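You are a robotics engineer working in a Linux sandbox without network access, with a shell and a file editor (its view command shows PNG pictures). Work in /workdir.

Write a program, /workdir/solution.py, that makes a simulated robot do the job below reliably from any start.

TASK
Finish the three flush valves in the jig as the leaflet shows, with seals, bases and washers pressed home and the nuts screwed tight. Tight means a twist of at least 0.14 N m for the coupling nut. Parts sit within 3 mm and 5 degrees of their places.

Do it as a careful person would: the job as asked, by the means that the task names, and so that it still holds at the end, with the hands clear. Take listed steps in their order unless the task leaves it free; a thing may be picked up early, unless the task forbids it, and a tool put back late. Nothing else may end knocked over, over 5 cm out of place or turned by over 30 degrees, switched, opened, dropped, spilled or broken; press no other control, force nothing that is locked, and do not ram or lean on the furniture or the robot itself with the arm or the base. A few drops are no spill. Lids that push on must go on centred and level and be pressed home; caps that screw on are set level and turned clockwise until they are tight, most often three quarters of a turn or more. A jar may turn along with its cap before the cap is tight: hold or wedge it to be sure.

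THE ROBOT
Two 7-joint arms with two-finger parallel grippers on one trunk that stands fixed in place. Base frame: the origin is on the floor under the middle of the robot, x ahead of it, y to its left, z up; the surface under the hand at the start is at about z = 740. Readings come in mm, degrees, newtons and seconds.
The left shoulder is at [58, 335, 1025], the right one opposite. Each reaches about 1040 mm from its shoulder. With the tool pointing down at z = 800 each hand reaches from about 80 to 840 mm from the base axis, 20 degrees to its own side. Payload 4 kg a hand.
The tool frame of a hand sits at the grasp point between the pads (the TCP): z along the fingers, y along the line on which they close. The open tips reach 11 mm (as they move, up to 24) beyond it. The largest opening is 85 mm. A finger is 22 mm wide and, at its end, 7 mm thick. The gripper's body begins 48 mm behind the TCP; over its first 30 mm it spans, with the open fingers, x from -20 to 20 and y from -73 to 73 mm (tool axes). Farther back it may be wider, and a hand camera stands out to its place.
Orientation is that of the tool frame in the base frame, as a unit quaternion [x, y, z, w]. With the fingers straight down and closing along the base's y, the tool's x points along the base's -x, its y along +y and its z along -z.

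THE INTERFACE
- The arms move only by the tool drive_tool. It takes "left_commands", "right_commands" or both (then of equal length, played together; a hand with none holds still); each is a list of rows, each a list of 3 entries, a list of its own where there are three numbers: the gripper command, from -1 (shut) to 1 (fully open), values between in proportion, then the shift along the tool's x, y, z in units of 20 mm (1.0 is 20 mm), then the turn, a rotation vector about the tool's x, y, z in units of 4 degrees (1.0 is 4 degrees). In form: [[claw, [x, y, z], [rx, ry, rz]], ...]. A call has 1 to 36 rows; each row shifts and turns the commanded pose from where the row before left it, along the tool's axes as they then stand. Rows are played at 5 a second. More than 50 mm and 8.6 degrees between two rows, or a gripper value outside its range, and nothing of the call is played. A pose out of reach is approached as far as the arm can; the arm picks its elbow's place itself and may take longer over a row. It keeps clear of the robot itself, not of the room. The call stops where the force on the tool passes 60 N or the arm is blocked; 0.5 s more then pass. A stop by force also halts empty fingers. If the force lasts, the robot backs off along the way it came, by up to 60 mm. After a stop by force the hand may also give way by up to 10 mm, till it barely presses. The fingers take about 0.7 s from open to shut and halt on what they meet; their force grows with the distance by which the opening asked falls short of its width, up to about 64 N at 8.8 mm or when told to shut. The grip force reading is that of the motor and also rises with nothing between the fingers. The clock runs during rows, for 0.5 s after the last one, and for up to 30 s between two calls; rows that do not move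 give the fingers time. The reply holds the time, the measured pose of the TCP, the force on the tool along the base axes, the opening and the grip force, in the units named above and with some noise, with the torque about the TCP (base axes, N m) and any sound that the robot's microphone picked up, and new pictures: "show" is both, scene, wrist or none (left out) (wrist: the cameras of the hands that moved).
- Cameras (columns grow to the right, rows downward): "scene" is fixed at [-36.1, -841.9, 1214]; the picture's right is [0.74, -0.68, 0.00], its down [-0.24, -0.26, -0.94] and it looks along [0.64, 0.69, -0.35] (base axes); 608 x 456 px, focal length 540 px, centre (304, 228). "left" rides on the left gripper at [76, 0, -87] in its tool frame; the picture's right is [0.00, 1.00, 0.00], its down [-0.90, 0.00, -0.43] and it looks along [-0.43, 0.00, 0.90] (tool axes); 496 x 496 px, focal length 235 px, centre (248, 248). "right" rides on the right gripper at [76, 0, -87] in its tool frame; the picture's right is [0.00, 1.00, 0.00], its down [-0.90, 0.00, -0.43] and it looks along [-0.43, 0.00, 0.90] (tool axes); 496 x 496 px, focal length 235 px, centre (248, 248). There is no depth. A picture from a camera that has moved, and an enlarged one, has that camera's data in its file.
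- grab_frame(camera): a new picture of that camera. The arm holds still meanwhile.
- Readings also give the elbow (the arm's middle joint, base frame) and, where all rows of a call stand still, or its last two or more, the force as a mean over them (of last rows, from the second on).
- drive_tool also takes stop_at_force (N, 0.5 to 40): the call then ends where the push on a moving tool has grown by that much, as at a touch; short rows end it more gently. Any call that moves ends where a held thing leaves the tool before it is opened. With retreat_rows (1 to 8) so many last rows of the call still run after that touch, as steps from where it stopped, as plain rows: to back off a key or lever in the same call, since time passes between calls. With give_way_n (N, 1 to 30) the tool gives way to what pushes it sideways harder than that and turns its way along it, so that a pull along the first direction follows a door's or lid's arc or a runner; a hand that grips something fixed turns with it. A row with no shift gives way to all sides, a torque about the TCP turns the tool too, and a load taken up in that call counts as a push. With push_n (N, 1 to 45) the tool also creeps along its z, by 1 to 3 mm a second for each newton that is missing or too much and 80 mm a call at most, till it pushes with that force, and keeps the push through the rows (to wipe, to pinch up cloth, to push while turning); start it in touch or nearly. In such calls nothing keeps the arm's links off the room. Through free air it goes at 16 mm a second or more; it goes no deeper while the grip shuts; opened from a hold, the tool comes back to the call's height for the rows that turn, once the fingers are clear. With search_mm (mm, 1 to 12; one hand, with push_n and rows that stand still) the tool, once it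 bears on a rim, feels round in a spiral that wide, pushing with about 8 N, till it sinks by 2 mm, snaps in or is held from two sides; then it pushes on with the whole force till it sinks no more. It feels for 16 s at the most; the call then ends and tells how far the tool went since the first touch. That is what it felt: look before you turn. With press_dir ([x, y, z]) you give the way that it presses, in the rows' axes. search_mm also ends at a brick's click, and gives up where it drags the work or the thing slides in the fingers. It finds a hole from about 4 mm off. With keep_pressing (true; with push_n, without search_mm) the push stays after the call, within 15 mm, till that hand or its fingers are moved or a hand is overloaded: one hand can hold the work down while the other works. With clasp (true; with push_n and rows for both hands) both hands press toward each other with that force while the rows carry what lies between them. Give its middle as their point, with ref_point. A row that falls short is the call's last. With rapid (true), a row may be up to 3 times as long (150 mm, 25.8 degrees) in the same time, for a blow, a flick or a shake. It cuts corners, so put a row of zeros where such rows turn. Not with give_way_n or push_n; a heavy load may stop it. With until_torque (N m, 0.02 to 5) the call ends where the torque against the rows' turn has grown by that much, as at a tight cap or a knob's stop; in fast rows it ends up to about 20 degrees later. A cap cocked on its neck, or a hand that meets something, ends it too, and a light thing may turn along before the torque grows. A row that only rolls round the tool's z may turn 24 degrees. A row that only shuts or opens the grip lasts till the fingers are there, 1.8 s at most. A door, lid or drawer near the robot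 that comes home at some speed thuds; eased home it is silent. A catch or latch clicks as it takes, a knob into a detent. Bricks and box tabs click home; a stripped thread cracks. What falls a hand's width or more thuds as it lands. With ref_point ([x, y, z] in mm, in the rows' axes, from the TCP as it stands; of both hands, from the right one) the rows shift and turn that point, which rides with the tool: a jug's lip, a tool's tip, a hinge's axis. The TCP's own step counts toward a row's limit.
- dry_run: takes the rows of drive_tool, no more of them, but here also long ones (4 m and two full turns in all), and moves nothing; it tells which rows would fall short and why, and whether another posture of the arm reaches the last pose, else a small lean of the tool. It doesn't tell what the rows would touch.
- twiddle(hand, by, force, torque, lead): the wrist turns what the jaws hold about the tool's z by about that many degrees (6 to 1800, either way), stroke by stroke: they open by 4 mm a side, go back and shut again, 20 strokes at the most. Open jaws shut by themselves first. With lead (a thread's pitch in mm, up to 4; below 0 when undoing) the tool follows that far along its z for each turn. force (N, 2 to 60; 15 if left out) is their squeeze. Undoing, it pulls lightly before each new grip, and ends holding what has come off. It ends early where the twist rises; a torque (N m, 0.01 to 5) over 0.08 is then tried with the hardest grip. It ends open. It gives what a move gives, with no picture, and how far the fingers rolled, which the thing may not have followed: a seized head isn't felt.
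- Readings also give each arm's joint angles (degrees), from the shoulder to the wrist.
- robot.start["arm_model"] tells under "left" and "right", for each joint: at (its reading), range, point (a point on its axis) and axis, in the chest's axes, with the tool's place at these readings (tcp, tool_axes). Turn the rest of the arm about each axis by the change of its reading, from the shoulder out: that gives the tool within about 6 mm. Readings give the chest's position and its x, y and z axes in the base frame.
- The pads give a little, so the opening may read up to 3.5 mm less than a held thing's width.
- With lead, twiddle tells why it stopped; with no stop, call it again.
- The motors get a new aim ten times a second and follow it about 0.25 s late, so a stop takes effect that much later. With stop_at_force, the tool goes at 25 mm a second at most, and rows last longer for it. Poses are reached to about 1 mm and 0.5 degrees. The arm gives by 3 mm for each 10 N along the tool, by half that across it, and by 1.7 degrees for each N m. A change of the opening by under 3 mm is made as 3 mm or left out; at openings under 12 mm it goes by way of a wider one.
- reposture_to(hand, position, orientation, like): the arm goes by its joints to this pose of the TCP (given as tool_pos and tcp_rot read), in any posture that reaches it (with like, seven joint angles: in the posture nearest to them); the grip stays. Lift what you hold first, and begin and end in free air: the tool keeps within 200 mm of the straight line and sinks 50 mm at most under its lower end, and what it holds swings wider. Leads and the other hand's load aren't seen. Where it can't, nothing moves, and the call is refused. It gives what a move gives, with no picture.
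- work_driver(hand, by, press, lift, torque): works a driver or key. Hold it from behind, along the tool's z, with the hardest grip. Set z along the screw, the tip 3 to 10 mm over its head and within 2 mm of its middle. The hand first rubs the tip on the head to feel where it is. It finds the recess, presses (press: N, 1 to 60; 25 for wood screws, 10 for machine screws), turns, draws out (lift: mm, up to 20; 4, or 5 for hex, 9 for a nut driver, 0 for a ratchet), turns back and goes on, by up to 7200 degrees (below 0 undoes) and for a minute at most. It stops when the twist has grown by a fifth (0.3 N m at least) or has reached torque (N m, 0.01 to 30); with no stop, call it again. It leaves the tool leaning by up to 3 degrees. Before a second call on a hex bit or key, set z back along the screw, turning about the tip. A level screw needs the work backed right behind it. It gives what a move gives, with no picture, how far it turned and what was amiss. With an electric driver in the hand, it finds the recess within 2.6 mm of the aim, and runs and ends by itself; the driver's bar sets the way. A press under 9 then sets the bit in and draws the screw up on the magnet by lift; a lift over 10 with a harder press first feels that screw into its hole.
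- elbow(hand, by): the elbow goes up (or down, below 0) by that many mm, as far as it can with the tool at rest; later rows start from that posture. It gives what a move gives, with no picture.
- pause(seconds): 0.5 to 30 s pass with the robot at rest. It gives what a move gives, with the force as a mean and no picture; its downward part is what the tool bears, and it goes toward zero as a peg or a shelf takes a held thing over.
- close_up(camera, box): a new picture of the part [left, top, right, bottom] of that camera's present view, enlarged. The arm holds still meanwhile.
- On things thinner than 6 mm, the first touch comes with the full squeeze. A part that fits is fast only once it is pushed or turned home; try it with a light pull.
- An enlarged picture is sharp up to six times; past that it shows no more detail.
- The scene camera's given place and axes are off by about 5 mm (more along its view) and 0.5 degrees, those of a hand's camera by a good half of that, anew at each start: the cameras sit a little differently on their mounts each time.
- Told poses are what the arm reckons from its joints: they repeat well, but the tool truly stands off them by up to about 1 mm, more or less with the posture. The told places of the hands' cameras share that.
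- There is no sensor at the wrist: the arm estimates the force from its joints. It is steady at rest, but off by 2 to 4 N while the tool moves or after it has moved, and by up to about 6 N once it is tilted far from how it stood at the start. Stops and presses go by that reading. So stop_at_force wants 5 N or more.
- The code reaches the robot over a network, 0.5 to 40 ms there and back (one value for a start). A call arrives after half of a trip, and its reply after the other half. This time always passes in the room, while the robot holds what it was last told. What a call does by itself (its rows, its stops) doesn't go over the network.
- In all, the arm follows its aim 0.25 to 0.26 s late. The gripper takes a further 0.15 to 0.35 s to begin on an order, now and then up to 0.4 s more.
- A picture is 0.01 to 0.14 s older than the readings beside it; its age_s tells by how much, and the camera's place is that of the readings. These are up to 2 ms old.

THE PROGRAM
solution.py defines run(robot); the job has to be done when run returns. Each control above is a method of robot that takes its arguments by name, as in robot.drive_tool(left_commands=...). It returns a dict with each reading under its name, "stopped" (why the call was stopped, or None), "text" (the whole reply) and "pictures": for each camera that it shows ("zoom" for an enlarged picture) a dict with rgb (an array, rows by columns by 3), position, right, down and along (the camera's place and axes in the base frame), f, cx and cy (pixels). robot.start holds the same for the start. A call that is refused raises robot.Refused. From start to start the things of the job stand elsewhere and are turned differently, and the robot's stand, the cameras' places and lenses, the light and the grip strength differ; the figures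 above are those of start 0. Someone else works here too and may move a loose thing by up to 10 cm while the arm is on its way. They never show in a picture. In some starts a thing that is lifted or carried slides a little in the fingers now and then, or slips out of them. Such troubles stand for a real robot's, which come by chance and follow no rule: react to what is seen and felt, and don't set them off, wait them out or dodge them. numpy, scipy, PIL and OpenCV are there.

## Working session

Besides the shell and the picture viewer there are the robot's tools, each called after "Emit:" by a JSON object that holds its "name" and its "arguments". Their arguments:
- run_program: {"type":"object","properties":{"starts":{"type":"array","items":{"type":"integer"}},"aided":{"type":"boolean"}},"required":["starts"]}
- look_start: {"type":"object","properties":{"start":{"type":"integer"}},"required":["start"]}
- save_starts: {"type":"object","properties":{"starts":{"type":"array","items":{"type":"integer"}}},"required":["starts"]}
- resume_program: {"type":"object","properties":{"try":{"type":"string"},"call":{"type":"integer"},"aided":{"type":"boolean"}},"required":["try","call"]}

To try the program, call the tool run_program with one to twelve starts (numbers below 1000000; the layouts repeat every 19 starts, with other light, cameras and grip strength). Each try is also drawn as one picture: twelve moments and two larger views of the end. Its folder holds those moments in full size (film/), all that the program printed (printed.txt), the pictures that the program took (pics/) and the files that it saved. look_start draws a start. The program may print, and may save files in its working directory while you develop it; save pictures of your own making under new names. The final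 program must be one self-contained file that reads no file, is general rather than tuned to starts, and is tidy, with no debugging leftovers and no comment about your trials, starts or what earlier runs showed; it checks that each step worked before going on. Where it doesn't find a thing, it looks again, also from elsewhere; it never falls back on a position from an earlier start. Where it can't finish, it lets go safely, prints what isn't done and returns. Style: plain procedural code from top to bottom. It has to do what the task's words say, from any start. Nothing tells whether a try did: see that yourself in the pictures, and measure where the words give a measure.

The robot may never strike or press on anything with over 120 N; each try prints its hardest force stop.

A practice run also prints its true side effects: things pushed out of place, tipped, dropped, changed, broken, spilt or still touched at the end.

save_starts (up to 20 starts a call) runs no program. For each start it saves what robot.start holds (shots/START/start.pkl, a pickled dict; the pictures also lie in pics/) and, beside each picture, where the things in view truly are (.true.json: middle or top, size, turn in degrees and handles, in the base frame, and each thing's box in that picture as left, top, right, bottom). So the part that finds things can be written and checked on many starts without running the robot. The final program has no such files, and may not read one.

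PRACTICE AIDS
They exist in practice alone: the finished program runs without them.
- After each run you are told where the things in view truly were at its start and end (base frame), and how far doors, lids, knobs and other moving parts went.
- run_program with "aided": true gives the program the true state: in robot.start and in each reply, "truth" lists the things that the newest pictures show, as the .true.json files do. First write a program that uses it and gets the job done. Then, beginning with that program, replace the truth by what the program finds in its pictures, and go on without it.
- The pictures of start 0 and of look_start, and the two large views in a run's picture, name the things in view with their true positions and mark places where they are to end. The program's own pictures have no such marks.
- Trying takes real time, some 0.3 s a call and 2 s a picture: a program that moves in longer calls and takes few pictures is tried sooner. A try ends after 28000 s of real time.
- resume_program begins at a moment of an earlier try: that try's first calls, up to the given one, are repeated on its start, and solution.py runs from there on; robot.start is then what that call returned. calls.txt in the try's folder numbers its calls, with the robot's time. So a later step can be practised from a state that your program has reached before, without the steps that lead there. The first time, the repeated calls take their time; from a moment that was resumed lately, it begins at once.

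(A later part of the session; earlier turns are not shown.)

```bash
cd /workdir && cat src/a_head.py src/b_arm.py src/c_move.py
```

```text
"""Assembles three flush valves in their jig: valves, seals, bases, washers, nuts.

Lengths are in mm and angles in degrees. A pose is a pair (position, rotation matrix). A round
part is a pair (centre, axis) with a profile of (radius, height) corners. The hands work with
their cameras on top and lean away from the shoulder, which is what brings the jig within reach.
"""
from types import SimpleNamespace

import cv2
import numpy as np
from scipy.optimize import least_squares
from scipy.spatial.transform import Rotation

HANDS = ("left", "right")
UP = np.array([0.0, 0.0, 1.0])
TABLE = 740.0


def valve_profile(drop):
    """The valve with its stem slid down by drop."""
    cap = [(0, -159), (14.3, -159), (14.3, -130), (12, -130)]
    body = [(12, -59.7), (15.2, -59.7), (15.2, -57.5), (23, -56), (27.5, -53.3), (32.3, -46.5), (33.5, -38), (34.6, 46),
            (38.6, 46), (38.6, 59), (35.4, 59), (34, 57.6), (32, 0), (29.6, 0)]
    post = [(29.6, 53.6), (10, 53.6), (10, 75.7), (6, 75.7), (6, 79.6), (0, 79.6)]
    return [(r, h - drop) for r, h in cap] + body + [(r, h - drop) for r, h in post]


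# Profiles of the parts as they stand in the finished valve.
PROFILE = {
    "valve": valve_profile(0),
    "hanging valve": valve_profile(32),
    "seal": [(6.2, 0), (28.4, 0), (28.6, 0.3), (28.7, 3), (28.1, 3.6), (6, 3.7)],
    "base": [(28.1, 0), (33.8, 0), (33.8, 7.3), (38.8, 7.3), (39, 12.6), (28.7, 12.3), (28.7, 29), (38.9, 29), (38.9, 32),
             (23.3, 33.9), (23.2, 81.2), (22.1, 82.7), (19.6, 82.3), (19.3, 28), (28.1, 28)],
    "washer": [(23.7, 0.1), (31.3, 0), (31.7, 0.6), (31.7, 5.3), (31.2, 6), (24.2, 6), (23.8, 5.6)],
    "nut": [(25.3, 0), (28.9, 0), (28.9, 17.4), (28.3, 19.2), (26.6, 20), (20.3, 20), (20.3, 12.3), (25.3, 12.3)],
}

# The middle line of the loop on the valve's stem, as (radius, height).
LOOP = [(17, -136.5), (43, -136.5), (43, -153), (17, -153)]

# Each part's colour, rings (radius, height) that have this colour, and rings round it that have not.
LOOKS = {
    "valve": ("white", [(27, -45), (29, -15), (29, 15), (33, 52), (10, -145)],
              [(48, -35), (48, 20), (30, -80), (30, -110), (25, 85)]),
    "seal": ("orange", [(14, 2), (24, 2)], [(35, 2)]),
    "base": ("white", [(21, 81), (19, 64), (19, 48), (33, 31), (34, 10)], [(47, 2), (47, 30), (33, 83)]),
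    "washer": ("black", [(27, 4), (28.5, 5)], [(16, 3), (38, 3)]),
    "nut": ("white", [(24.5, 19), (26, 10)], [(35, 1), (35, 19), (9, 10)]),
}

# The parts in the leaflet's order. Heights count from the zero of the part's profile.
#   laid: its height over the table, and tip: its angle to the vertical, as it is laid out
#   home: its height over the valve's middle when assembled; bulk: cylinders (radius, from, to) that hold it
#   at: the height where it is gripped; pads: the same point in the tool frame
#   open, shut: the openings asked for before and in the grip; size: its width in the grip
#   frame: the radius of a picture that shows it; sure: the least share of its outline that must be found
PART = {
    "valve": SimpleNamespace(laid=35.5, tip=86.5, home=0, at=27, pads=(0, 0, 0), open=85, shut=55, size=68.5, frame=85,
                             sure=0.45, bulk=[(35, -60, 46), (39, 46, 59), (10, 59, 80), (15, -159, -60)]),
    "seal": SimpleNamespace(laid=19, tip=0, home=75.7, at=1.5, pads=(-2, 0, 12.5), open=75, shut=48, size=58, frame=45,
                            sure=0.55, bulk=[(29, 0, 4)]),
    "base": SimpleNamespace(laid=0, tip=0, home=51.5, at=62, pads=(0, 0, 6), open=70, shut=0, size=46.4, frame=55,
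                            sure=0.5, bulk=[(39, 0, 35), (23, 35, 83)]),
    "washer": SimpleNamespace(laid=16, tip=0, home=86.5, at=3, pads=(-3, 0, 14.8), open=78, shut=57, size=60.5, frame=45,
                              sure=0.55, bulk=[(32, 0, 6)]),
    "nut": SimpleNamespace(laid=0, tip=0, home=123.5, at=13, pads=(-1, 0, 11.5), open=78, shut=0, size=58, frame=42,
                           sure=0.5, bulk=[(29, 0, 20)]),
}

# A valve in its cup: the heights over the table of its middle and of the seat that it can tip on.
VALVE_HEIGHT, SEAT_HEIGHT = 169.5, 115.0
NUT_PITCH, NUT_TRAVEL = 2.0, 6.0

# The jig: x points from its open front to its back wall, the origin lies under the middle cup.
CUP_PITCH, CUP_RADIUS, CUP_BORE, CUP_TOP, CUP_FOOT = 105.0, 43.4, 38.2, 154.0, 103.0

# Edges of one half of the open gripper as its own camera sees them, in the tool frame.
GRIPPER_EDGES = [
    (9.69, -48.79, 9.50, 9.52, -43.46, 9.31), (8.10, -42.45, 10.89, -7.94, -42.48, 10.97),
    (-11.10, -42.65, 8.11, -10.90, -42.53, -24.08), (7.34, -55.35, -3.72, 7.15, -55.56, -22.79),
    (16.65, -29.98, -48.05, 16.57, -20.43, -59.21), (17.33, -38.23, -56.39, 17.56, -28.11, -68.24),
    (10.26, -14.57, -48.26, 10.13, -7.93, -48.19), (10.15, -6.81, -48.48, 10.16, -0.83, -50.09),
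    (7.06, -66.14, -32.99, 7.23, -60.46, -31.07), (-11.75, -61.73, -41.26, -12.32, -59.87, -58.18),
]
CAMERA_PLACE = np.array([76.2, 0.0, -86.6])
CAMERA_AXES = np.array([[0, 1, 0], [-0.9026, 0, -0.4305], [-0.4305, 0, 0.9026]]).T

# The robot's own columns as (x, y, top, radius): one under each shoulder and one under its head.
COLUMNS = [(60, 330, 1070, 50), (60, -330, 1070, 50), (-90, 0, 1700, 110)]
job = SimpleNamespace()


class Trouble(Exception):
    """A step did not work out."""


# ---------------------------------------------------------------- geometry

def unit(v):
    v = np.asarray(v, float)
    return v / (np.linalg.norm(v, axis=-1, keepdims=True) + 1e-12)


def turn(axis, degrees):
    return Rotation.from_rotvec(unit(axis) * np.radians(degrees)).as_matrix()


def rotvec(rot):
    return np.degrees(Rotation.from_matrix(rot).as_rotvec())


def swing(a, b):
    """The shortest rotation that takes direction a to direction b."""
    return turn(np.cross(a, b), angle(a, b))


def angle(a, b):
    return np.degrees(np.arccos(np.clip(unit(a) @ unit(b), -1, 1)))


def bearing(v):
    return np.degrees(np.arctan2(v[1], v[0]))


def wrap(degrees):
    return (degrees + 180) % 360 - 180


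def level(degrees):
    return np.array([np.cos(np.radians(degrees)), np.sin(np.radians(degrees)), 0.0])


def axes_about(axis):
    """A rotation matrix whose z is the given axis."""
    z = unit(axis)
    x = unit(np.cross([0, 1, 0] if abs(z[1]) < 0.9 else [1, 0, 0], z))
    return np.column_stack([x, np.cross(z, x), z])


def aim(heading, lean):
    """Tool axes with the fingers leaning from the vertical toward a heading, the camera on top."""
    return turn(UP, heading) @ turn([0, 1, 0], -lean) @ np.diag([1.0, -1.0, -1.0])


# ---------------------------------------------------------------- the arms and their room

def spin_z(t):
    c, s, o = np.cos(t), np.sin(t), np.zeros_like(t)
    return np.stack([c, -s, o, s, c, o, o, o, o + 1], -1).reshape(np.shape(t) + (3, 3))


def spin_y(t):
    c, s, o = np.cos(t), np.sin(t), np.zeros_like(t)
    return np.stack([c, o, s, o, o + 1, o, -s, o, c], -1).reshape(np.shape(t) + (3, 3))


def other(hand):
    return HANDS[hand == "left"]


def read_arm(hand):
    """Reduces the arm's model to a shoulder, an elbow and a wrist."""
    model = job.robot.start["arm_model"][hand]
    shoulder, elbow, wrist = (np.array(model["point"][i]) for i in (1, 3, 5))
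    tool = np.array(model["tool_axes"]).T
    along = [UP, elbow - shoulder, wrist - elbow, tool[:, 2]]
    signs = np.ones(7)
    signs[::2] = [np.sign(np.dot(model["axis"][2 * i], along[i])) for i in range(4)]
    rot = np.eye(3)
    for i, q in enumerate(np.radians(model["at"]) * signs):
        rot = rot @ (spin_y(q) if i % 2 else spin_z(q))
    return SimpleNamespace(
        shoulder=shoulder + job.robot.start["chest position"], upper=np.linalg.norm(along[1]),
        fore=np.linalg.norm(along[2]), hand=np.linalg.norm(model["tcp"] - wrist), signs=signs,
        twist=spin_z(np.radians(bearing((rot.T @ tool)[:, 0]))), range=np.array(model["range"]))


def joint_margin(arm, q):
    """Degrees left before a joint's end or a stretched elbow or wrist."""
    ends = np.minimum(q - arm.range[:, 0], arm.range[:, 1] - q).min(-1)
    return np.minimum(ends, np.minimum(q[..., 5] + 5, q[..., 3] - 12))


def posture(hand, pos, rot):
    """The best elbow-up posture for a pose, as (margin, joint angles, elbow)."""
    arm = job.arm[hand]
    span = pos - rot[:, 2] * arm.hand - arm.shoulder
    length = np.linalg.norm(span)
    bend = (length ** 2 - arm.upper ** 2 - arm.fore ** 2) / (2 * arm.upper * arm.fore)
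    if abs(bend) >= 1:
        return -10 - abs(length - arm.upper - arm.fore) / 5, None, arm.shoulder + span * 0.55
    ahead = (length ** 2 + arm.upper ** 2 - arm.fore ** 2) / (2 * length)
    side = unit(np.cross(UP, span)) * np.sign(arm.shoulder[1])
    above = unit(UP - span * span[2] / length ** 2)
    swivel = np.arange(-20.0, 61, 10)
    out = np.cos(np.radians(swivel))[:, None] * above + np.sin(np.radians(swivel))[:, None] * side
    elbow = ahead * span / length + np.sqrt(arm.upper ** 2 - ahead ** 2) * out
    q = np.zeros((len(swivel), 7))
    q[:, 0], q[:, 1] = np.arctan2(elbow[:, 1], elbow[:, 0]), np.arccos(elbow[:, 2] / arm.upper)
    frame = spin_z(q[:, 0]) @ spin_y(q[:, 1])
    fore = np.einsum("nij,ni->nj", frame, span - elbow)
    q[:, 2], q[:, 3] = np.arctan2(fore[:, 1], fore[:, 0]), np.arccos(bend)
    rest = (frame @ spin_z(q[:, 2]) @ spin_y(q[:, 3])).transpose(0, 2, 1) @ rot @ arm.twist.T
    q[:, 4], q[:, 5] = np.arctan2(rest[:, 1, 2], rest[:, 0, 2]), np.arccos(np.clip(rest[:, 2, 2], -1, 1))
    q[:, 6] = np.arctan2(rest[:, 2, 1], -rest[:, 2, 0])
    q = np.degrees(q) * arm.signs
    margin = joint_margin(arm, q)
    best = np.argmax(np.minimum(margin, 35) - 0.15 * abs(swivel - 15))
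    return margin[best], q[best], arm.shoulder + elbow[best]


def forward(hand, q):
    """Tool positions, tool axes and elbows for rows of joint angles."""
    arm = job.arm[hand]
    t = (np.radians(q) * arm.signs).T
    upper = spin_z(t[0]) @ spin_y(t[1])
    fore = upper @ spin_z(t[2]) @ spin_y(t[3])
    tool = fore @ spin_z(t[4]) @ spin_y(t[5]) @ spin_z(t[6]) @ arm.twist
    elbow = arm.shoulder + arm.upper * upper[..., 2]
    return elbow + arm.fore * fore[..., 2] + arm.hand * tool[..., 2], tool, elbow


def tip_reach(opening):
    """How far the finger tips stand beyond the TCP."""
    return 11 + np.sqrt(57.15 ** 2 - (opening / 2 - 4.9) ** 2) - 43.0


def hand_balls(opening):
    """Balls (x, y, z, radius) that fill the hand, in the tool frame."""
    pad, tip = opening / 2, tip_reach(opening)
    half = [(x, pad + 3.5, tip - z, 3.5) for x in (-7.5, 7.5) for z in (3.5, 18, 33)]
    half += [(x, pad + 9, tip - z, 5) for x in (-3, 3) for z in (13, 28)]
    knuckle = np.array([60.0, -66 - 0.3 * opening])
    for t in (0, 0.33, 0.67, 1):
        y, z = (1 - t) * np.array([pad + 21, tip - 48]) + t * knuckle
        half += [(x, y, z, 9) for x in (-8, 8)]
    half += [(x, y, z, 8) for x in (-10, 10) for y, z in ((pad + 5, tip - 43), (pad / 2 + 9, -55), (7, -57))]
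    half += [(0, 20, -85, 28), (58, 28, -153, 20)]
    middle = [(78, 0, -102, 21), (52, 0, -114, 12), (58, 0, -153, 20), (-42, 0, -93, 16), (-42, 0, -115, 16)]
    middle += [(0, 0, -z, 40) for z in range(120, 260, 35)] + [(0, 0, -290, 50), (0, 0, -320, 52)]
    half = np.array(half)
    return np.vstack([half, half * [1, -1, 1, 1], middle])


def rod(a, b, radius):
    a, b = np.asarray(a, float), np.asarray(b, float)
    return (a + b) / 2, axes_about(b - a), np.array([radius, np.linalg.norm(b - a) / 2])


def box(origin, rot, low, high):
    low, high = np.asarray(low, float), np.asarray(high, float)
    return origin + rot @ (low + high) / 2, rot, (high - low) / 2


def part_solids(kind, centre, axis):
    return [rod(centre + low * axis, centre + high * axis, radius) for radius, low, high in PART[kind].bulk]


def part_balls(kind, centre, axis):
    """Small balls all over a part. A carried valve's stem slides out, and its loop stands off."""
    bulk = PART[kind].bulk + [(45, -191, -135)] * (kind == "valve")
    rings = [arc([0, 0, h], radius - 3, count=10)[0] for radius, low, high in bulk
             for h in np.linspace(low + 3, high - 3, 1 + int((high - low) / 18))]
    points = centre + np.vstack(rings) @ axes_about(axis).T
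    return np.column_stack([points, np.full(len(points), 3.0)])


def distance(solid, points):
    middle, rot, half = solid
    d = abs((points - middle) @ rot)
    if len(half) == 2:
        d = np.column_stack([np.hypot(d[:, 0], d[:, 1]), d[:, 2]])
    d -= half
    return np.linalg.norm(np.maximum(d, 0), axis=1) + np.minimum(d.max(1), 0)


def arm_solids(hand):
    pos, rot = pose(hand)
    elbow, wrist = np.array(job.now[hand + "_elbow"]), pos - rot[:, 2] * job.arm[hand].hand
    return [rod(job.arm[hand].shoulder, elbow, 55), rod(elbow, wrist, 55), rod(wrist, pos - rot[:, 2] * 100, 50),
            box(pos, rot, (-58, -50, -135), (25, 50, -75)), box(pos, rot, (-20, -75, -95), (20, 75, -25)),
            box(pos, rot, (25, -50, -175), (100, 50, -80)), box(pos, rot, (-12, -55, -25), (12, 55, 22))]


def clearance(hand, pos, rot, elbow, balls, skip=()):
    """For rows of tool poses and elbows, how far hand, load and arm stay from all known things."""
    arm = job.arm[hand]
    wrist = pos - rot[:, :, 2] * arm.hand
    links = [wrist + t * (elbow - wrist) for t in (0.2, 0.4, 0.6, 0.8, 1)] + [(2 * elbow + arm.shoulder) / 3]
    points = np.concatenate([pos[:, None] + balls[:, :3] @ rot.transpose(0, 2, 1), np.stack(links, 1)], 1)
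    radii = np.r_[balls[:, 3], [55] * len(links)]
    gaps = np.full(points.shape[:2], 1000.0) if "table" in skip else points[..., 2] - TABLE
    trunk = [rod((x, y, 0), (x, y, top), radius) for x, y, top, radius in COLUMNS]
    for name, solids in {**job.solids, "arm": arm_solids(other(hand)), "trunk": trunk}.items():
        for solid in () if name in skip else solids:
            gaps = np.minimum(gaps, distance(solid, points.reshape(-1, 3)).reshape(gaps.shape))
    return (gaps - radii).min(1)


def rate(hand, poses, balls, skip=(), gap=12):
    """How good each pose is, by the joints' margin and the clearance. Poses that cannot be taken get below -50."""
    margins, _, elbows = zip(*[posture(hand, *p) for p in poses])
    pos, rot, margins = np.array([p for p, _ in poses]), np.array([r for _, r in poses]), np.array(margins)
    gaps = clearance(hand, pos, rot, np.array(elbows), balls, skip)
    return np.minimum(margins - 20, 0) + 2 * np.minimum(gaps - gap, 0) - 100 * ((margins < 4) | (gaps < 1))


def rate_all(hand, groups, balls, skip=(), gap=12):
    """The rating of the worst pose in each group."""
    return rate(hand, [p for group in groups for p in group], balls, skip, gap).reshape(len(groups), -1).min(1)

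# ---------------------------------------------------------------- moving

def pose(hand):
    return (np.array(job.now[hand + "_tool_pos"], float),
            Rotation.from_quat(job.now[hand + "_tcp_rot"]).as_matrix())


def attitude(hand):
    """The hand's heading and lean."""
    rot = pose(hand)[1]
    return bearing(np.cross(UP, rot[:, 1])), np.degrees(np.arctan2(rot[2, 0], -rot[2, 2]))


def force(hand):
    return np.array(job.now[hand + "_ft_force"], float)


def width(hand):
    return job.now[hand + "_width"]


def drive(hand, poses, **options):
    """Plays the poses as rows. Returns why the arm stopped early, or None."""
    pos, rot = job.aim[hand]
    claw = float(np.clip(job.opening[hand] / 42.5 - 1, -1, 1))
    rows = []
    for to_pos, to_rot in poses:
        rows.append([claw, (rot.T @ (to_pos - pos) / 20).tolist(), (rotvec(rot.T @ to_rot) / 4).tolist()])
        pos, rot = to_pos, to_rot
    for first in range(0, len(rows), 36):
        job.now = job.robot.drive_tool(**{hand + "_commands": rows[first:first + 36]}, **options)
        why = job.now["stopped"] or ("out of reach" if "out of reach" in job.now["text"] else None)
        if why:
            break
    off = np.linalg.norm(pose(hand)[0] - pos) > 1.5 or np.linalg.norm(rotvec(pose(hand)[1].T @ rot)) > 0.6
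    job.aim[hand] = pose(hand) if why or off or "push_n" in options else (pos, rot)
    return why


def between(start, end, step, sweep):
    """Poses along a straight line, at most step mm and sweep degrees apart, without the start."""
    spin = rotvec(start[1].T @ end[1])
    count = int(max(1, np.ceil(np.linalg.norm(end[0] - start[0]) / step), np.ceil(np.linalg.norm(spin) / sweep)))
    return [(start[0] + (end[0] - start[0]) * t, start[1] @ turn(spin, np.linalg.norm(spin) * t))
            for t in np.arange(1, count + 1) / count]


def slide(hand, pos=None, rot=None, step=25, **options):
    start = job.aim[hand]
    end = (start[0] if pos is None else np.asarray(pos, float), start[1] if rot is None else rot)
    return drive(hand, between(start, end, step, min(7.5, step / 2)), **options)


def shift(hand, by, step=25, **options):
    return slide(hand, job.aim[hand][0] + by, step=step, **options)


def grip(hand, opening):
    job.opening[hand] = opening
    drive(hand, [job.aim[hand]])
    return width(hand)


def glide(hand, pos=None, rot=None, step=25):
    """A short straight move that has to get there."""
    if slide(hand, pos, rot, step):
        raise Trouble(f"the {hand} hand was stopped short")


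def settle(hand, pos, rot):
    """Goes the last bit to a pose and takes out what the arm falls short by."""
    glide(hand, pos, rot, 6)
    miss = pos - pose(hand)[0]
    if np.linalg.norm(miss) > 0.5:
        shift(hand, miss)


def revolve(hand, centre, axis, degrees, feed=0.0, step=7.5, **options):
    """Turns the hand about an axis and shifts it along the axis by feed."""
    pos, rot = job.aim[hand]
    count = max(1, int(np.ceil(abs(degrees) / step)))
    spins = [(turn(axis, degrees * t), feed * t) for t in np.arange(1, count + 1) / count]
    return drive(hand, [(centre + spin @ (pos - centre) + axis * along, spin @ rot) for spin, along in spins], **options)


def heard(sound):
    return any(row.startswith("heard:") and sound in row for row in job.now["text"].splitlines())


def rest(seconds=0.5):
    job.now = job.robot.pause(seconds=seconds)


def within_reach(hand, pos, rot, near=310, far=700):
    """The position, moved level toward or away from the shoulder till the wrist is within reach."""
    arm = job.arm[hand]
    span = pos - rot[:, 2] * arm.hand - arm.shoulder
    wanted = np.clip(np.linalg.norm(span), near, far)
    out = np.sqrt(max(wanted ** 2 - span[2] ** 2, 0))
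    return pos + unit(span * [1, 1, 0]) * (out - np.hypot(span[0], span[1]))


def outline_balls(hand):
    balls, held = hand_balls(width(hand)), job.held[hand]
    return np.vstack([balls, part_balls(held.kind, held.centre, held.axis)]) if held else balls


def joints(hand):
    return np.array(job.now[hand + "_joint angles"], float)


def joint_line(hand, a, b, step):
    """Stops (position, rotation, joint angles) from a to b with the joints turning evenly, and the elbows."""
    t = np.linspace(0, 1, 2 + int(np.max(abs(b[2] - a[2]) * [1, 1, 0.8, 1, 0.6, 0.6, 0.25]) / step))[:, None]
    q = a[2] + t * (b[2] - a[2])
    pos, rot, elbow = forward(hand, q)
    return pos + (1 - t) * (a[0] - pos[0]) + t * (b[0] - pos[-1]), rot, q, elbow


def plan_route(hand, start, end, balls):
    """Stops that lead from start to end through free air: straight, over the top, or round about."""
    def stop(pos, rot):
        pos = within_reach(hand, pos, rot)
        margin, q, _ = posture(hand, pos, rot)
        return (pos, rot, q) if margin > 5 else None

    def clear(a, b):
        pos, rot, _, elbow = joint_line(hand, a, b, 2.0)
        needed = np.full(len(pos), 25.0)
        for (at, _, _), gap in zip((start, end), end_gaps):
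            needed = np.minimum(needed, gap - 3 + 0.15 * np.linalg.norm(pos - at, axis=1))
        return (clearance(hand, pos, rot, elbow, balls) >= needed).all()

    def length(stops):
        return sum(abs(b[2] - a[2]).max() + 15 for a, b in zip(stops, stops[1:]))

    pos, rot, _, elbow = joint_line(hand, start, end, 1000)
    end_gaps = clearance(hand, pos, rot, elbow, balls)
    ways = [(0, 0), (0, 90), (0, 180), (0, 300), (80, 40), (160, 80), (240, 160)]
    outs, ins = ([[e]] + [[e, stop(e[0] - back * e[1][:, 2] + up * UP, e[1])] for back, up in ways[1:]] for e in (start, end))
    outs, ins = ([way for way in side if len(way) == 1 or way[1] and clear(*way)] for side in (outs, ins))
    for a, b in sorted(((a, b) for a in outs for b in ins), key=lambda pair: length(pair[0] + pair[1][::-1])):
        if clear(a[-1], b[-1]):
            return a + b[::-1]
    chance = np.random.default_rng(0)
    for count in range(250):
        pos, rot, _ = forward(hand, start[2] + chance.uniform(0, 1) * (end[2] - start[2]))
        rot = turn(UP, chance.normal(0, 25)) @ rot @ turn([0, 1, 0], chance.normal(0, 20))
        via = stop(pos + chance.normal([-30, 0, 80], 70 + count / 3), rot)
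        if via and clear(via, via):
            first, last = (next((way for way in side[:4] + side[:3:-1][:4] if clear(way[-1], via)), None) for side in (outs, ins))
            if first and last:
                return first + [via] + last[::-1]
            outs += [first + [via]] if first else []
            ins += [last + [via]] if last else []
    raise Trouble(f"there is no clear way for the {hand} hand")


def travel(hand, pos, rot, opening=None):
    """Takes the hand through free air to a pose, by its joints so that the elbow stays up."""
    pos = np.asarray(pos, float)
    margin, q, _ = posture(hand, pos, rot)
    if margin < 0:
        raise Trouble(f"a pose is out of the {hand} arm's reach")
    if opening is not None and opening < width(hand) - 3:
        grip(hand, opening)
    route = plan_route(hand, (*pose(hand), joints(hand)), (pos, rot, q), outline_balls(hand))
    for a, b in zip(route, route[1:]):
        for at, axes, like, _ in list(zip(*joint_line(hand, a, b, 55)))[1:]:
            try:
                job.now = job.robot.reposture_to(hand=hand, position=at.tolist(), like=like.tolist(),
                                                 orientation=Rotation.from_matrix(axes).as_quat().tolist())
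            except job.robot.Refused:
                raise Trouble(f"the {hand} arm cannot go where it has to") from None
            job.aim[hand] = pose(hand)
            if job.now["stopped"]:
                raise Trouble(f"the {hand} hand was stopped on its way")
    if opening is not None and opening > width(hand) + 3:
        grip(hand, opening)
```

```bash
cd /workdir && cat src/d_see.py src/z_debug.py
```

```text
# ---------------------------------------------------------------- pictures and outlines

def view_of(hand, picture):
    """A picture with its camera's place, corrected for how the camera sits on its mount."""
    axes = np.column_stack([picture[k] for k in ("right", "down", "along")])
    place, tilt = job.mount[hand]
    rgb = np.asarray(picture["rgb"], np.float32)
    return SimpleNamespace(hand=hand, eye=picture["position"] + axes @ place, axes=axes @ tilt, f=picture["f"],
                           centre=np.array([picture["cx"], picture["cy"]]), rgb=rgb,
                           tone=cv2.GaussianBlur(16 * np.sqrt(rgb), (0, 0), 0.8), tool=pose(hand), opening=width(hand))


def project(view, points):
    d = (np.asarray(points, float) - view.eye) @ view.axes
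    return view.centre + view.f * d[..., :2] / np.maximum(d[..., 2:], 1e-3)


def sample(image, pixels):
    """Image values at pixel positions of any shape."""
    flat = (pixels.reshape(-1, 2) - 0.5).astype(np.float32)
    padded = np.resize(flat, (-(-len(flat) // 1024), 1024, 2))
    values = cv2.remap(image, padded[..., 0], padded[..., 1], cv2.INTER_LINEAR, borderMode=cv2.BORDER_REPLICATE)
    return values.reshape((-1,) + image.shape[2:])[:len(flat)].reshape(pixels.shape[:-1] + image.shape[2:])


def in_picture(view, pixels):
    return ((pixels > 3) & (pixels < np.array(view.rgb.shape[1::-1]) - 3)).all(-1)


def snap(hand):
    return view_of(hand, job.robot.grab_frame(camera=hand)["pictures"][hand])


def zoom(hand, point, radius):
    """An enlarged picture of a ball in the room."""
    pos, rot = pose(hand)
    full = job.robot.start["pictures"][hand]
    d = (rot.T @ (point - pos) - CAMERA_PLACE) @ CAMERA_AXES - job.mount[hand][0]
    size = full["rgb"].shape[0]
    half = np.clip(full["f"] * radius / max(d[2], 1) * np.linalg.norm(d) / max(d[2], 1), size / 12, size / 2)
    u, v = np.clip([full["cx"], full["cy"]] + full["f"] * d[:2] / max(d[2], 1), half, size - half)
    reply = job.robot.close_up(camera=hand, box=[int(u - half), int(v - half), int(u + half), int(v + half)])
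    return view_of(hand, reply["pictures"]["zoom"])


def line(a, b, count=12):
    """Points and tangents along a straight edge."""
    a, b = np.asarray(a, float), np.asarray(b, float)
    return a + np.linspace(0.05, 0.95, count)[:, None] * (b - a), np.tile(unit(b - a), (count, 1))


def arc(centre, radius, start=0, end=360, count=36):
    t = np.radians(np.linspace(start, end, count, endpoint=False))
    ring = np.column_stack([np.cos(t), np.sin(t), 0 * t])
    return centre + radius * ring, np.cross(UP, ring)


def joined(edges):
    return np.vstack([e[0] for e in edges]), np.vstack([e[1] for e in edges])


def hidden_by(kind, centre, axis, points, eye, shrink=0.5):
    """Which of the points a round part hides from the eye."""
    profile = np.array(PROFILE[kind], float)
    low = profile[:, 1].min() - 4
    body = np.zeros((int(4 * (np.ptp(profile[:, 1]) + 8)), int(4 * (profile[:, 0].max() + 4))), np.uint8)
    cv2.fillPoly(body, [np.round(4 * (profile - [0, low])).astype(np.int32)], 1)
    kernel = np.ones((1 + int(8 * abs(shrink)),) * 2, np.uint8)
    body = cv2.erode(body, kernel) if shrink > 0 else cv2.dilate(body, kernel)
    frame = axes_about(axis)
    points, eye = (points - centre) @ frame, (eye - centre) @ frame
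    rays = points[:, None] + unit(eye - points)[:, None] * np.arange(2.0, 200)[:, None]
    rows = np.clip(4 * (rays[..., 2] - low) + 0.5, 0, body.shape[0] - 1).astype(int)
    columns = np.clip(4 * np.hypot(rays[..., 0], rays[..., 1]) + 0.5, 0, body.shape[1] - 1).astype(int)
    return body[rows, columns].any(1)


def hidden_by_hand(view, points):
    pos, rot = view.tool
    balls = hand_balls(view.opening)
    balls = balls[balls[:, 2] > -90]
    centres, rays = pos + balls[:, :3] @ rot.T - view.eye, points - view.eye
    depth = np.linalg.norm(rays, axis=1)
    along = unit(rays) @ centres.T
    off = np.sqrt(np.maximum((centres ** 2).sum(1) - along ** 2, 0))
    return ((off < balls[:, 3] + 3) & (along < depth[:, None]) & (along > 0)).any(1)


def contour(kind, centre, axis, eye, step=2.0, creases=True):
    """Points and tangents of the edges that a round part shows to the eye."""
    profile, frame = np.array(PROFILE[kind], float), axes_about(axis)
    sides = np.roll(profile, -1, 0) - profile
    normals = unit(sides[:, ::-1] * [1, -1])
    x, y, height = (eye - centre) @ frame
    out, toward = np.hypot(x, y) + 1e-6, np.arctan2(y, x)
    edges = []
    for i, (r, h) in enumerate(profile):
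        if r > 0:
            points, tangents = arc([0, 0, h], r, count=max(12, int(6.3 * r / step)))
            lit = [n[0] * (points[:, :2] @ [x, y] / r - r) + n[1] * (height - h) > 0 for n in (normals[i - 1], normals[i])]
            seen = (lit[0] != lit[1]) | (lit[0] & lit[1] & (creases and normals[i - 1] @ normals[i] < 0.3))
            edges.append((points[seen], tangents[seen]))
        if abs(normals[i, 0]) > 0.05 and 2 * r + sides[i, 0] > 0:
            grazing = (r - normals[i, 1] * (height - h) / normals[i, 0]) / out
            for t in toward + np.array([1, -1]) * np.arccos(grazing) if abs(grazing) < 1 else ():
                a, b = ([q * np.cos(t), q * np.sin(t), z] for q, z in (profile[i], profile[i] + sides[i]))
                edges.append(line(a, b, max(1, int(np.linalg.norm(sides[i]) / step))))
    points, tangents = joined(edges)
    points, tangents = centre + points @ frame.T, tangents @ frame.T
    seen = ~hidden_by(kind, centre, axis, points, eye)
    return points[seen], tangents[seen]


def edge_profiles(view, points, tangents, offsets):
    """How strong an edge lies at each offset (pixels) across each model edge."""
    at = project(view, points)
    along = unit(project(view, points + 0.1 * tangents) - at)
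    across = along[:, ::-1] * [1, -1]
    steps = np.r_[offsets[0] - 0.5, offsets, offsets[-1] + 0.5]
    grid = at[:, None] + across[:, None] * steps[:, None]
    tones = sum(sample(view.tone, grid + k * along[:, None]) for k in (-1.5, 0, 1.5)) / 3
    return at, across, np.linalg.norm(tones[:, 2:] - tones[:, :-2], axis=2) * in_picture(view, at)[:, None]


def match_edges(view, points, tangents, reach):
    """For each model point the nearby edge in the picture: its place, normal and weight."""
    offsets = np.arange(-reach - 0.5, reach + 0.51, 0.5)
    at, across, strength = edge_profiles(view, points, tangents, offsets)
    peaks = (strength[:, 1:-1] >= strength[:, :-2]) & (strength[:, 1:-1] >= strength[:, 2:])
    merit = np.sqrt(strength[:, 1:-1]) * np.exp(-0.5 * (offsets[1:-1] / reach) ** 2) * peaks
    k, rows = merit.argmax(1) + 1, np.arange(len(points))
    a, b, c = (strength[rows, k + j] for j in (-1, 0, 1))
    found = offsets[k] + 0.5 * np.clip(0.5 * (a - c) / np.minimum(a - 2 * b + c, -1e-6), -1, 1)
    return at + across * found[:, None], across, np.clip((b - 2) / 10, 0, 1) * (merit.max(1) > 0)


def search_edges(view, points, tangents, shifts):
    """Of the given shifts of a model, the one that lays it best on the picture's edges: (merit, shift)."""
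    jumps = project(view, points + shifts[:, None]) - project(view, points)
    reach = np.ceil(np.linalg.norm(jumps, axis=2).max()) + 2
    _, across, strength = edge_profiles(view, points, tangents, np.arange(-reach, reach + 0.1, 0.5))
    strength = cv2.GaussianBlur(np.sqrt(np.clip(strength - 1.5, 0, 25)).astype(np.float32), (0, 1), 2.5)
    columns = np.round(2 * ((jumps * across).sum(2) + reach)).astype(int)
    merit = strength[np.arange(len(points)), columns].mean(1)
    return merit.max(), shifts[merit.argmax()]


def fit_edges(views, models, moved, spread, reaches, start=None):
    """Fits parameters x so that moved(x, points) lies on the edges in all views.

    spread is how far each parameter is expected to be from zero. Returns x and the share of
    the model that found its edge."""
    x = np.zeros(len(spread)) if start is None else np.array(start, float)
    for reach in reaches:
        matches = [match_edges(v, moved(x, p), moved(x, p + t) - moved(x, p), reach) for v, (p, t) in zip(views, models)]
        weights = np.concatenate([m[2] for m in matches])

        def misses(y):
            return np.concatenate([((project(v, moved(y, p)) - at) * across).sum(1)
                                   for v, (p, _), (at, across, _) in zip(views, models, matches)])

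        for _ in range(3):
            trust = weights / np.sqrt(1 + (misses(x) / max(reach / 4, 0.6)) ** 2)
            x = least_squares(lambda y: np.r_[misses(y) * trust, 2 * y / spread], x, method="lm", max_nfev=30).x
    return x, float(np.mean((abs(misses(x)) < 1.5) & (weights > 0.15)))


def grid(*extents):
    """All points of a grid, given as (half size, step) for each axis."""
    ticks = [np.arange(-int(half / step), int(half / step) + 1) * step for half, step in extents]
    return np.stack(np.meshgrid(*ticks, indexing="ij"), -1).reshape(-1, len(extents)).astype(float)


def fit_part(views, kind, centre, axis, slack=(4, 4, 2), lean=2.0, covers=(), heights=(-1000, 1000),
             frame=np.eye(3), tip=0, squash=0.0):
    """Refines the place of a round part: (centre, axis, share of its outline that was found).

    slack is how far off it may be along the axes of frame and tip how far it may be tipped about
    the frame's y, squash is by what share it is narrower along that y, covers are parts that may
    hide it, and heights is the stretch of it that counts."""
    def visible(view):
        points, tangents = contour(kind, centre, axis, view.eye)
        points -= squash * np.outer((points - centre) @ frame[:, 1], frame[:, 1])
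        height = (points - centre) @ axis
        keep = in_picture(view, project(view, points)) & (height >= heights[0]) & (height <= heights[1])
        keep &= ~hidden_by_hand(view, points)
        for cover in covers:
            keep &= ~hidden_by(*cover, points, view.eye, -1.0)
        return points[keep], tangents[keep]

    def moved(x, points):
        tip = Rotation.from_rotvec(np.radians(axes_about(axis)[:, :2] @ x[3:])).as_matrix()
        return pivot + (points - pivot) @ tip.T + frame @ x[:3]

    centre, axis, slack = np.array(centre, float), unit(axis), np.array(slack, float)
    first = visible(views[0])
    if len(first[0]) < 20:
        return centre, axis, 0.0
    height = np.mean((first[0] - centre) @ axis)
    shifts = grid(*[(s, max(s / 7, 0.6)) for s in slack]) @ frame.T
    pivot, upright, guesses = centre + axis * height, axis, []
    for degrees in grid((tip, 2.0))[:, 0]:
        axis = turn(frame[:, 1], degrees) @ upright
        centre = pivot - axis * height
        merit, best = search_edges(views[0], *visible(views[0]), shifts)
        guesses.append((merit, centre + best, axis))
    _, centre, axis = max(guesses, key=lambda guess: guess[0])
    for reaches in ((8, 6), (4, 3, 2.5)):
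        models = [visible(view) for view in views]
        if min(len(m[0]) for m in models) < 20:
            return centre, axis, 0.0
        pivot = centre + axis * np.mean((models[0][0] - centre) @ axis)
        x, share = fit_edges(views, models, moved, np.r_[np.maximum(slack / 2, 0.02), lean, lean], reaches)
        centre, axis = moved(x, centre), unit(moved(x, centre + axis) - moved(x, centre))
    return centre, axis, share


def calibrate(hand, picture):
    """Finds how the camera sits on its mount from the outline of the open gripper."""
    job.mount[hand] = np.zeros(3), np.eye(3)
    view = view_of(hand, picture)
    view.eye, view.axes = np.zeros(3), np.eye(3)
    points, tangents = joined([line(np.multiply(e[:3], side), np.multiply(e[3:], side), 10)
                               for e in GRIPPER_EDGES for side in ([1, 1, 1], [1, -1, 1])])
    model = (points - CAMERA_PLACE) @ CAMERA_AXES, tangents @ CAMERA_AXES

    def moved(x, p):
        return (p - x[:3]) @ Rotation.from_rotvec(np.radians(x[3:])).as_matrix()

    start = -search_edges(view, *model, grid((5.6, 0.7), (5.6, 0.7), (11, 1.0)))[1]
    x, share = fit_edges([view], [model], moved, np.array([10, 10, 20, 1.2, 1.2, 1.2]), (6, 4, 3, 2), np.r_[start, 0, 0, 0])
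    if share > 0.6:
        job.mount[hand] = x[:3], Rotation.from_rotvec(np.radians(x[3:])).as_matrix()
    return share > 0.6



# ======== development aids, left out of the final file
import pickle as _pk, base64 as _b64, zlib as _zl, time as _tm, traceback as _tb
np.set_printoptions(precision=1,suppress=True,linewidth=200)
DBG=SimpleNamespace(n=0,calls=0,out=None,done=[],last=[],t0=_tm.time(),truth=None,skip=0,loud=False)
def log(*a):
    s='[%d|%.0f] '%(DBG.calls,job.now['t'])+' '.join('%.2f'%x if isinstance(x,(float,np.floating)) else str(x) for x in a)
    if DBG.out: DBG.out.write(s+'\n');DBG.out.flush()
    elif DBG.loud: print(s)
note=log
def st(hand,tag=''):
    p,R=pose(hand);n=job.now
    log(tag,hand[0],p,'hd %.0f ln %.0f'%(bearing(np.cross(UP,R[:,1])),np.degrees(np.arctan2(R[2,0],-R[2,2]))),'aim-',job.aim[hand][0]-p,'F',n[hand+'_ft_force'],'w',n[hand+'_width'],'ff',n[hand+'_finger_force'],'q',[int(q) for q in n[hand+'_joint angles']])
def overlay(view,points,name):
    im=view.rgb.astype(np.uint8).copy()
    for u,v in project(view,points):
        if abs(u)<3000 and abs(v)<3000: cv2.circle(im,(int((u-.5)*16),int((v-.5)*16)),14,(0,255,0),-1,cv2.LINE_AA,4)
    DBG.n+=1;cv2.imwrite('o%03d_c%d_%s.jpg'%(DBG.n,DBG.calls,name.replace(' ','_')),im[...,::-1])
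def keep(name,obj):
    def slim(o):
        if isinstance(o,SimpleNamespace) and hasattr(o,'tone'): return dict({k:v for k,v in vars(o).items() if k not in('tone','rgb')},png=cv2.imencode('.jpg',o.rgb.astype(np.uint8),[1,97])[1])
        if isinstance(o,(list,tuple)): return [slim(x) for x in o]
        return o
    _pk.dump(slim(obj),open(name+'.pkl','wb'))
_fit_edges=fit_edges
def fit_edges(views,models,moved,*a,**k):
    x,s=_fit_edges(views,models,moved,*a,**k);DBG.last=[(v,moved(x,m[0])) for v,m in zip(views,models)];return x,s
_fit_part=fit_part
def fit_part(views,kind,centre,axis,*a,**k):
    DBG.last=[];c,ax,s=_fit_part(views,kind,centre,axis,*a,**k)
    close=views[0].f>300
    tr=''
    if close and DBG.truth:
        t=[x for x in DBG.truth if kind.split()[-1] in x['name'].split()[-1] and 'tilt' in x]
        mid=c+ax*{'seal':1.75,'base':41.5,'washer':3,'nut':10}.get(kind,0)
        if t: x=min(t,key=lambda x:np.linalg.norm(x['centre']-mid));tr='TRUTH err %s tilt %s yaw %s'%(mid-x['centre'],x['tilt'],x['yaw'])
    log('fit' if close else ' far',kind,c,'moved',c-centre,'axis',np.degrees(ax[:2]),'share %.2f'%s,'o%d'%(DBG.n+1) if close else '',tr)
    if close:
        for v,p in DBG.last: overlay(v,p,kind)
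        if DBG.out: keep('f%03d'%DBG.n,[views,kind,centre,axis,a,k])
    return c,ax,s
_fit_loop=fit_loop
def fit_loop(view,centre,axis,*a):
    out,m=_fit_loop(view,centre,axis,*a);log('loop %.1f merit %.2f'%(bearing(out),m),'o%d'%(DBG.n+1))
    overlay(view,joined([line(*[centre+r*out+h*axis for r,h in ends],14) for ends in zip(LOOP,LOOP[1:])])[0],'loop')
    if DBG.out: keep('f%03d'%DBG.n,[view,centre,axis,a])
    return out,m
def traced(name,after=None):
    f=globals()[name]
    def g(*a,**k):
        r=f(*a,**k)
        if after: after(r,*a)
        return r
    globals()[name]=g
traced('travel',lambda r,h,*a:st(h,'travel'))
traced('grip',lambda r,h,o:st(h,'grip %.0f'%o) if not(h=='right' and job.hold) else None)
traced('lower',lambda r,s,k,*a:st('right','lower %.1f'%((held_place('right')[1]-placed(s,k)[1])@s.axis)))
traced('press',lambda r,h,*a:st(h,'press %s'%r))
traced('measure_hold',lambda r,h:log('hold',job.held[h].centre+PART[job.held[h].kind].at*job.held[h].axis,'lean %.1f roll %.1f'%(np.degrees(np.arctan2(job.held[h].axis[0],-job.held[h].axis[2])),np.degrees(job.held[h].axis[1]))))
traced('take_stock',lambda r,v,*a:(log('stock',' '.join('%s(%.0f,%.0f)'%(p.kind[0],*p.centre[:2]) for p in job.loose)),keep('v%d'%DBG.calls,v) if DBG.out else 0))
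traced('fit_jig',lambda r,*a:log('jig',r[0][1],bearing(r[1][:,0])))
traced('stroke_headings',lambda r,*a:log('strokes',r))
traced('cup_leans',lambda r,*a:log('leans',{k:round(float(v)) for k,v in r.items()}))
traced('plan_grasp',lambda r,h,p,*a:log('  plan',p.name,'%.0f'%r[0],'hd %.0f'%bearing(np.cross(UP,r[1][:,1]))))
class Spy:
    def __init__(s,r): s.r=r;s.start=r.start;s.Refused=r.Refused
    def __getattr__(s,n):
        f=getattr(s.r,n)
        def g(**k):
            try: r=f(**k)
            except s.Refused as x: log('REFUSED',n,x);raise
            DBG.calls+=1
            if r.get('truth') and r.get('pictures'): DBG.truth=r['truth']
            ls=[l for l in r['text'].split('\n') if not l.startswith(('left_','right_','chest','t:','taken')) and 'joints allow' not in l and 'f, cx and cy' not in l and l.strip()]
            if ls: log('   >>',n,' | '.join(ls).replace('; the commanded pose is now the measured one','')[:300],'F',r['right_ft_force'] if 'right_commands' in k else r['left_ft_force'] if 'left_commands' in k else '',k.get('push_n',''))
            return r
        return g
def begin(robot):
    job.robot=robot;job.now=robot.start
    job.arm={h:read_arm(h) for h in HANDS};job.aim={h:pose(h) for h in HANDS}
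    job.opening={h:85.0 for h in HANDS};job.held={h:None for h in HANDS};job.solids={};job.mount={}
STATE=None
_attempt=attempt
def attempt(step,*a):
    if DBG.skip: DBG.skip-=1;return
    def wrapped(*a):
        log('=====',step.__name__,*[getattr(x,'name',x) for x in a],'real %.0f'%(_tm.time()-DBG.t0))
        start={'pictures':{h:{k:(v if k!='rgb' else v.shape) for k,v in p.items()} for h,p in job.robot.start['pictures'].items()},'chest position':job.robot.start['chest position']}
        _pk.dump((DBG.calls,len(DBG.done),start,{k:v for k,v in vars(job).items() if k not in('robot','now')}),open('state_%d.pkl'%DBG.calls,'wb'))
        try: return step(*a)
        except Trouble as why: log('TROUBLE',why);raise
    r=_attempt(wrapped,*a);DBG.done.append(step.__name__);return r
_prepare=prepare;_park=park
def park(hand):
    if not DBG.skip: _park(hand)
def prepare(robot):
    if not STATE: return _prepare(robot)
    DBG.calls,DBG.skip,start,state=_pk.loads(_zl.decompress(_b64.b64decode(STATE)));DBG.done=[0]*DBG.skip
    job.hold=None;vars(job).update(state);job.robot=robot;job.now=robot.start
    for p in start['pictures'].values(): p['rgb']=np.zeros(p['rgb'])
    robot.start=dict(robot.start,**start)
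_run=run
def run(robot):
    DBG.out=open('log.txt','w')
    try: _run(Spy(robot))
    except Exception as x:
        DBG.out.write(_tb.format_exc());print('CRASH',repr(x)[:150],_tb.extract_tb(x.__traceback__)[-1][2])
    print('steps done',len(DBG.done),'real %.0f s'%(_tm.time()-DBG.t0));DBG.out.close()
```

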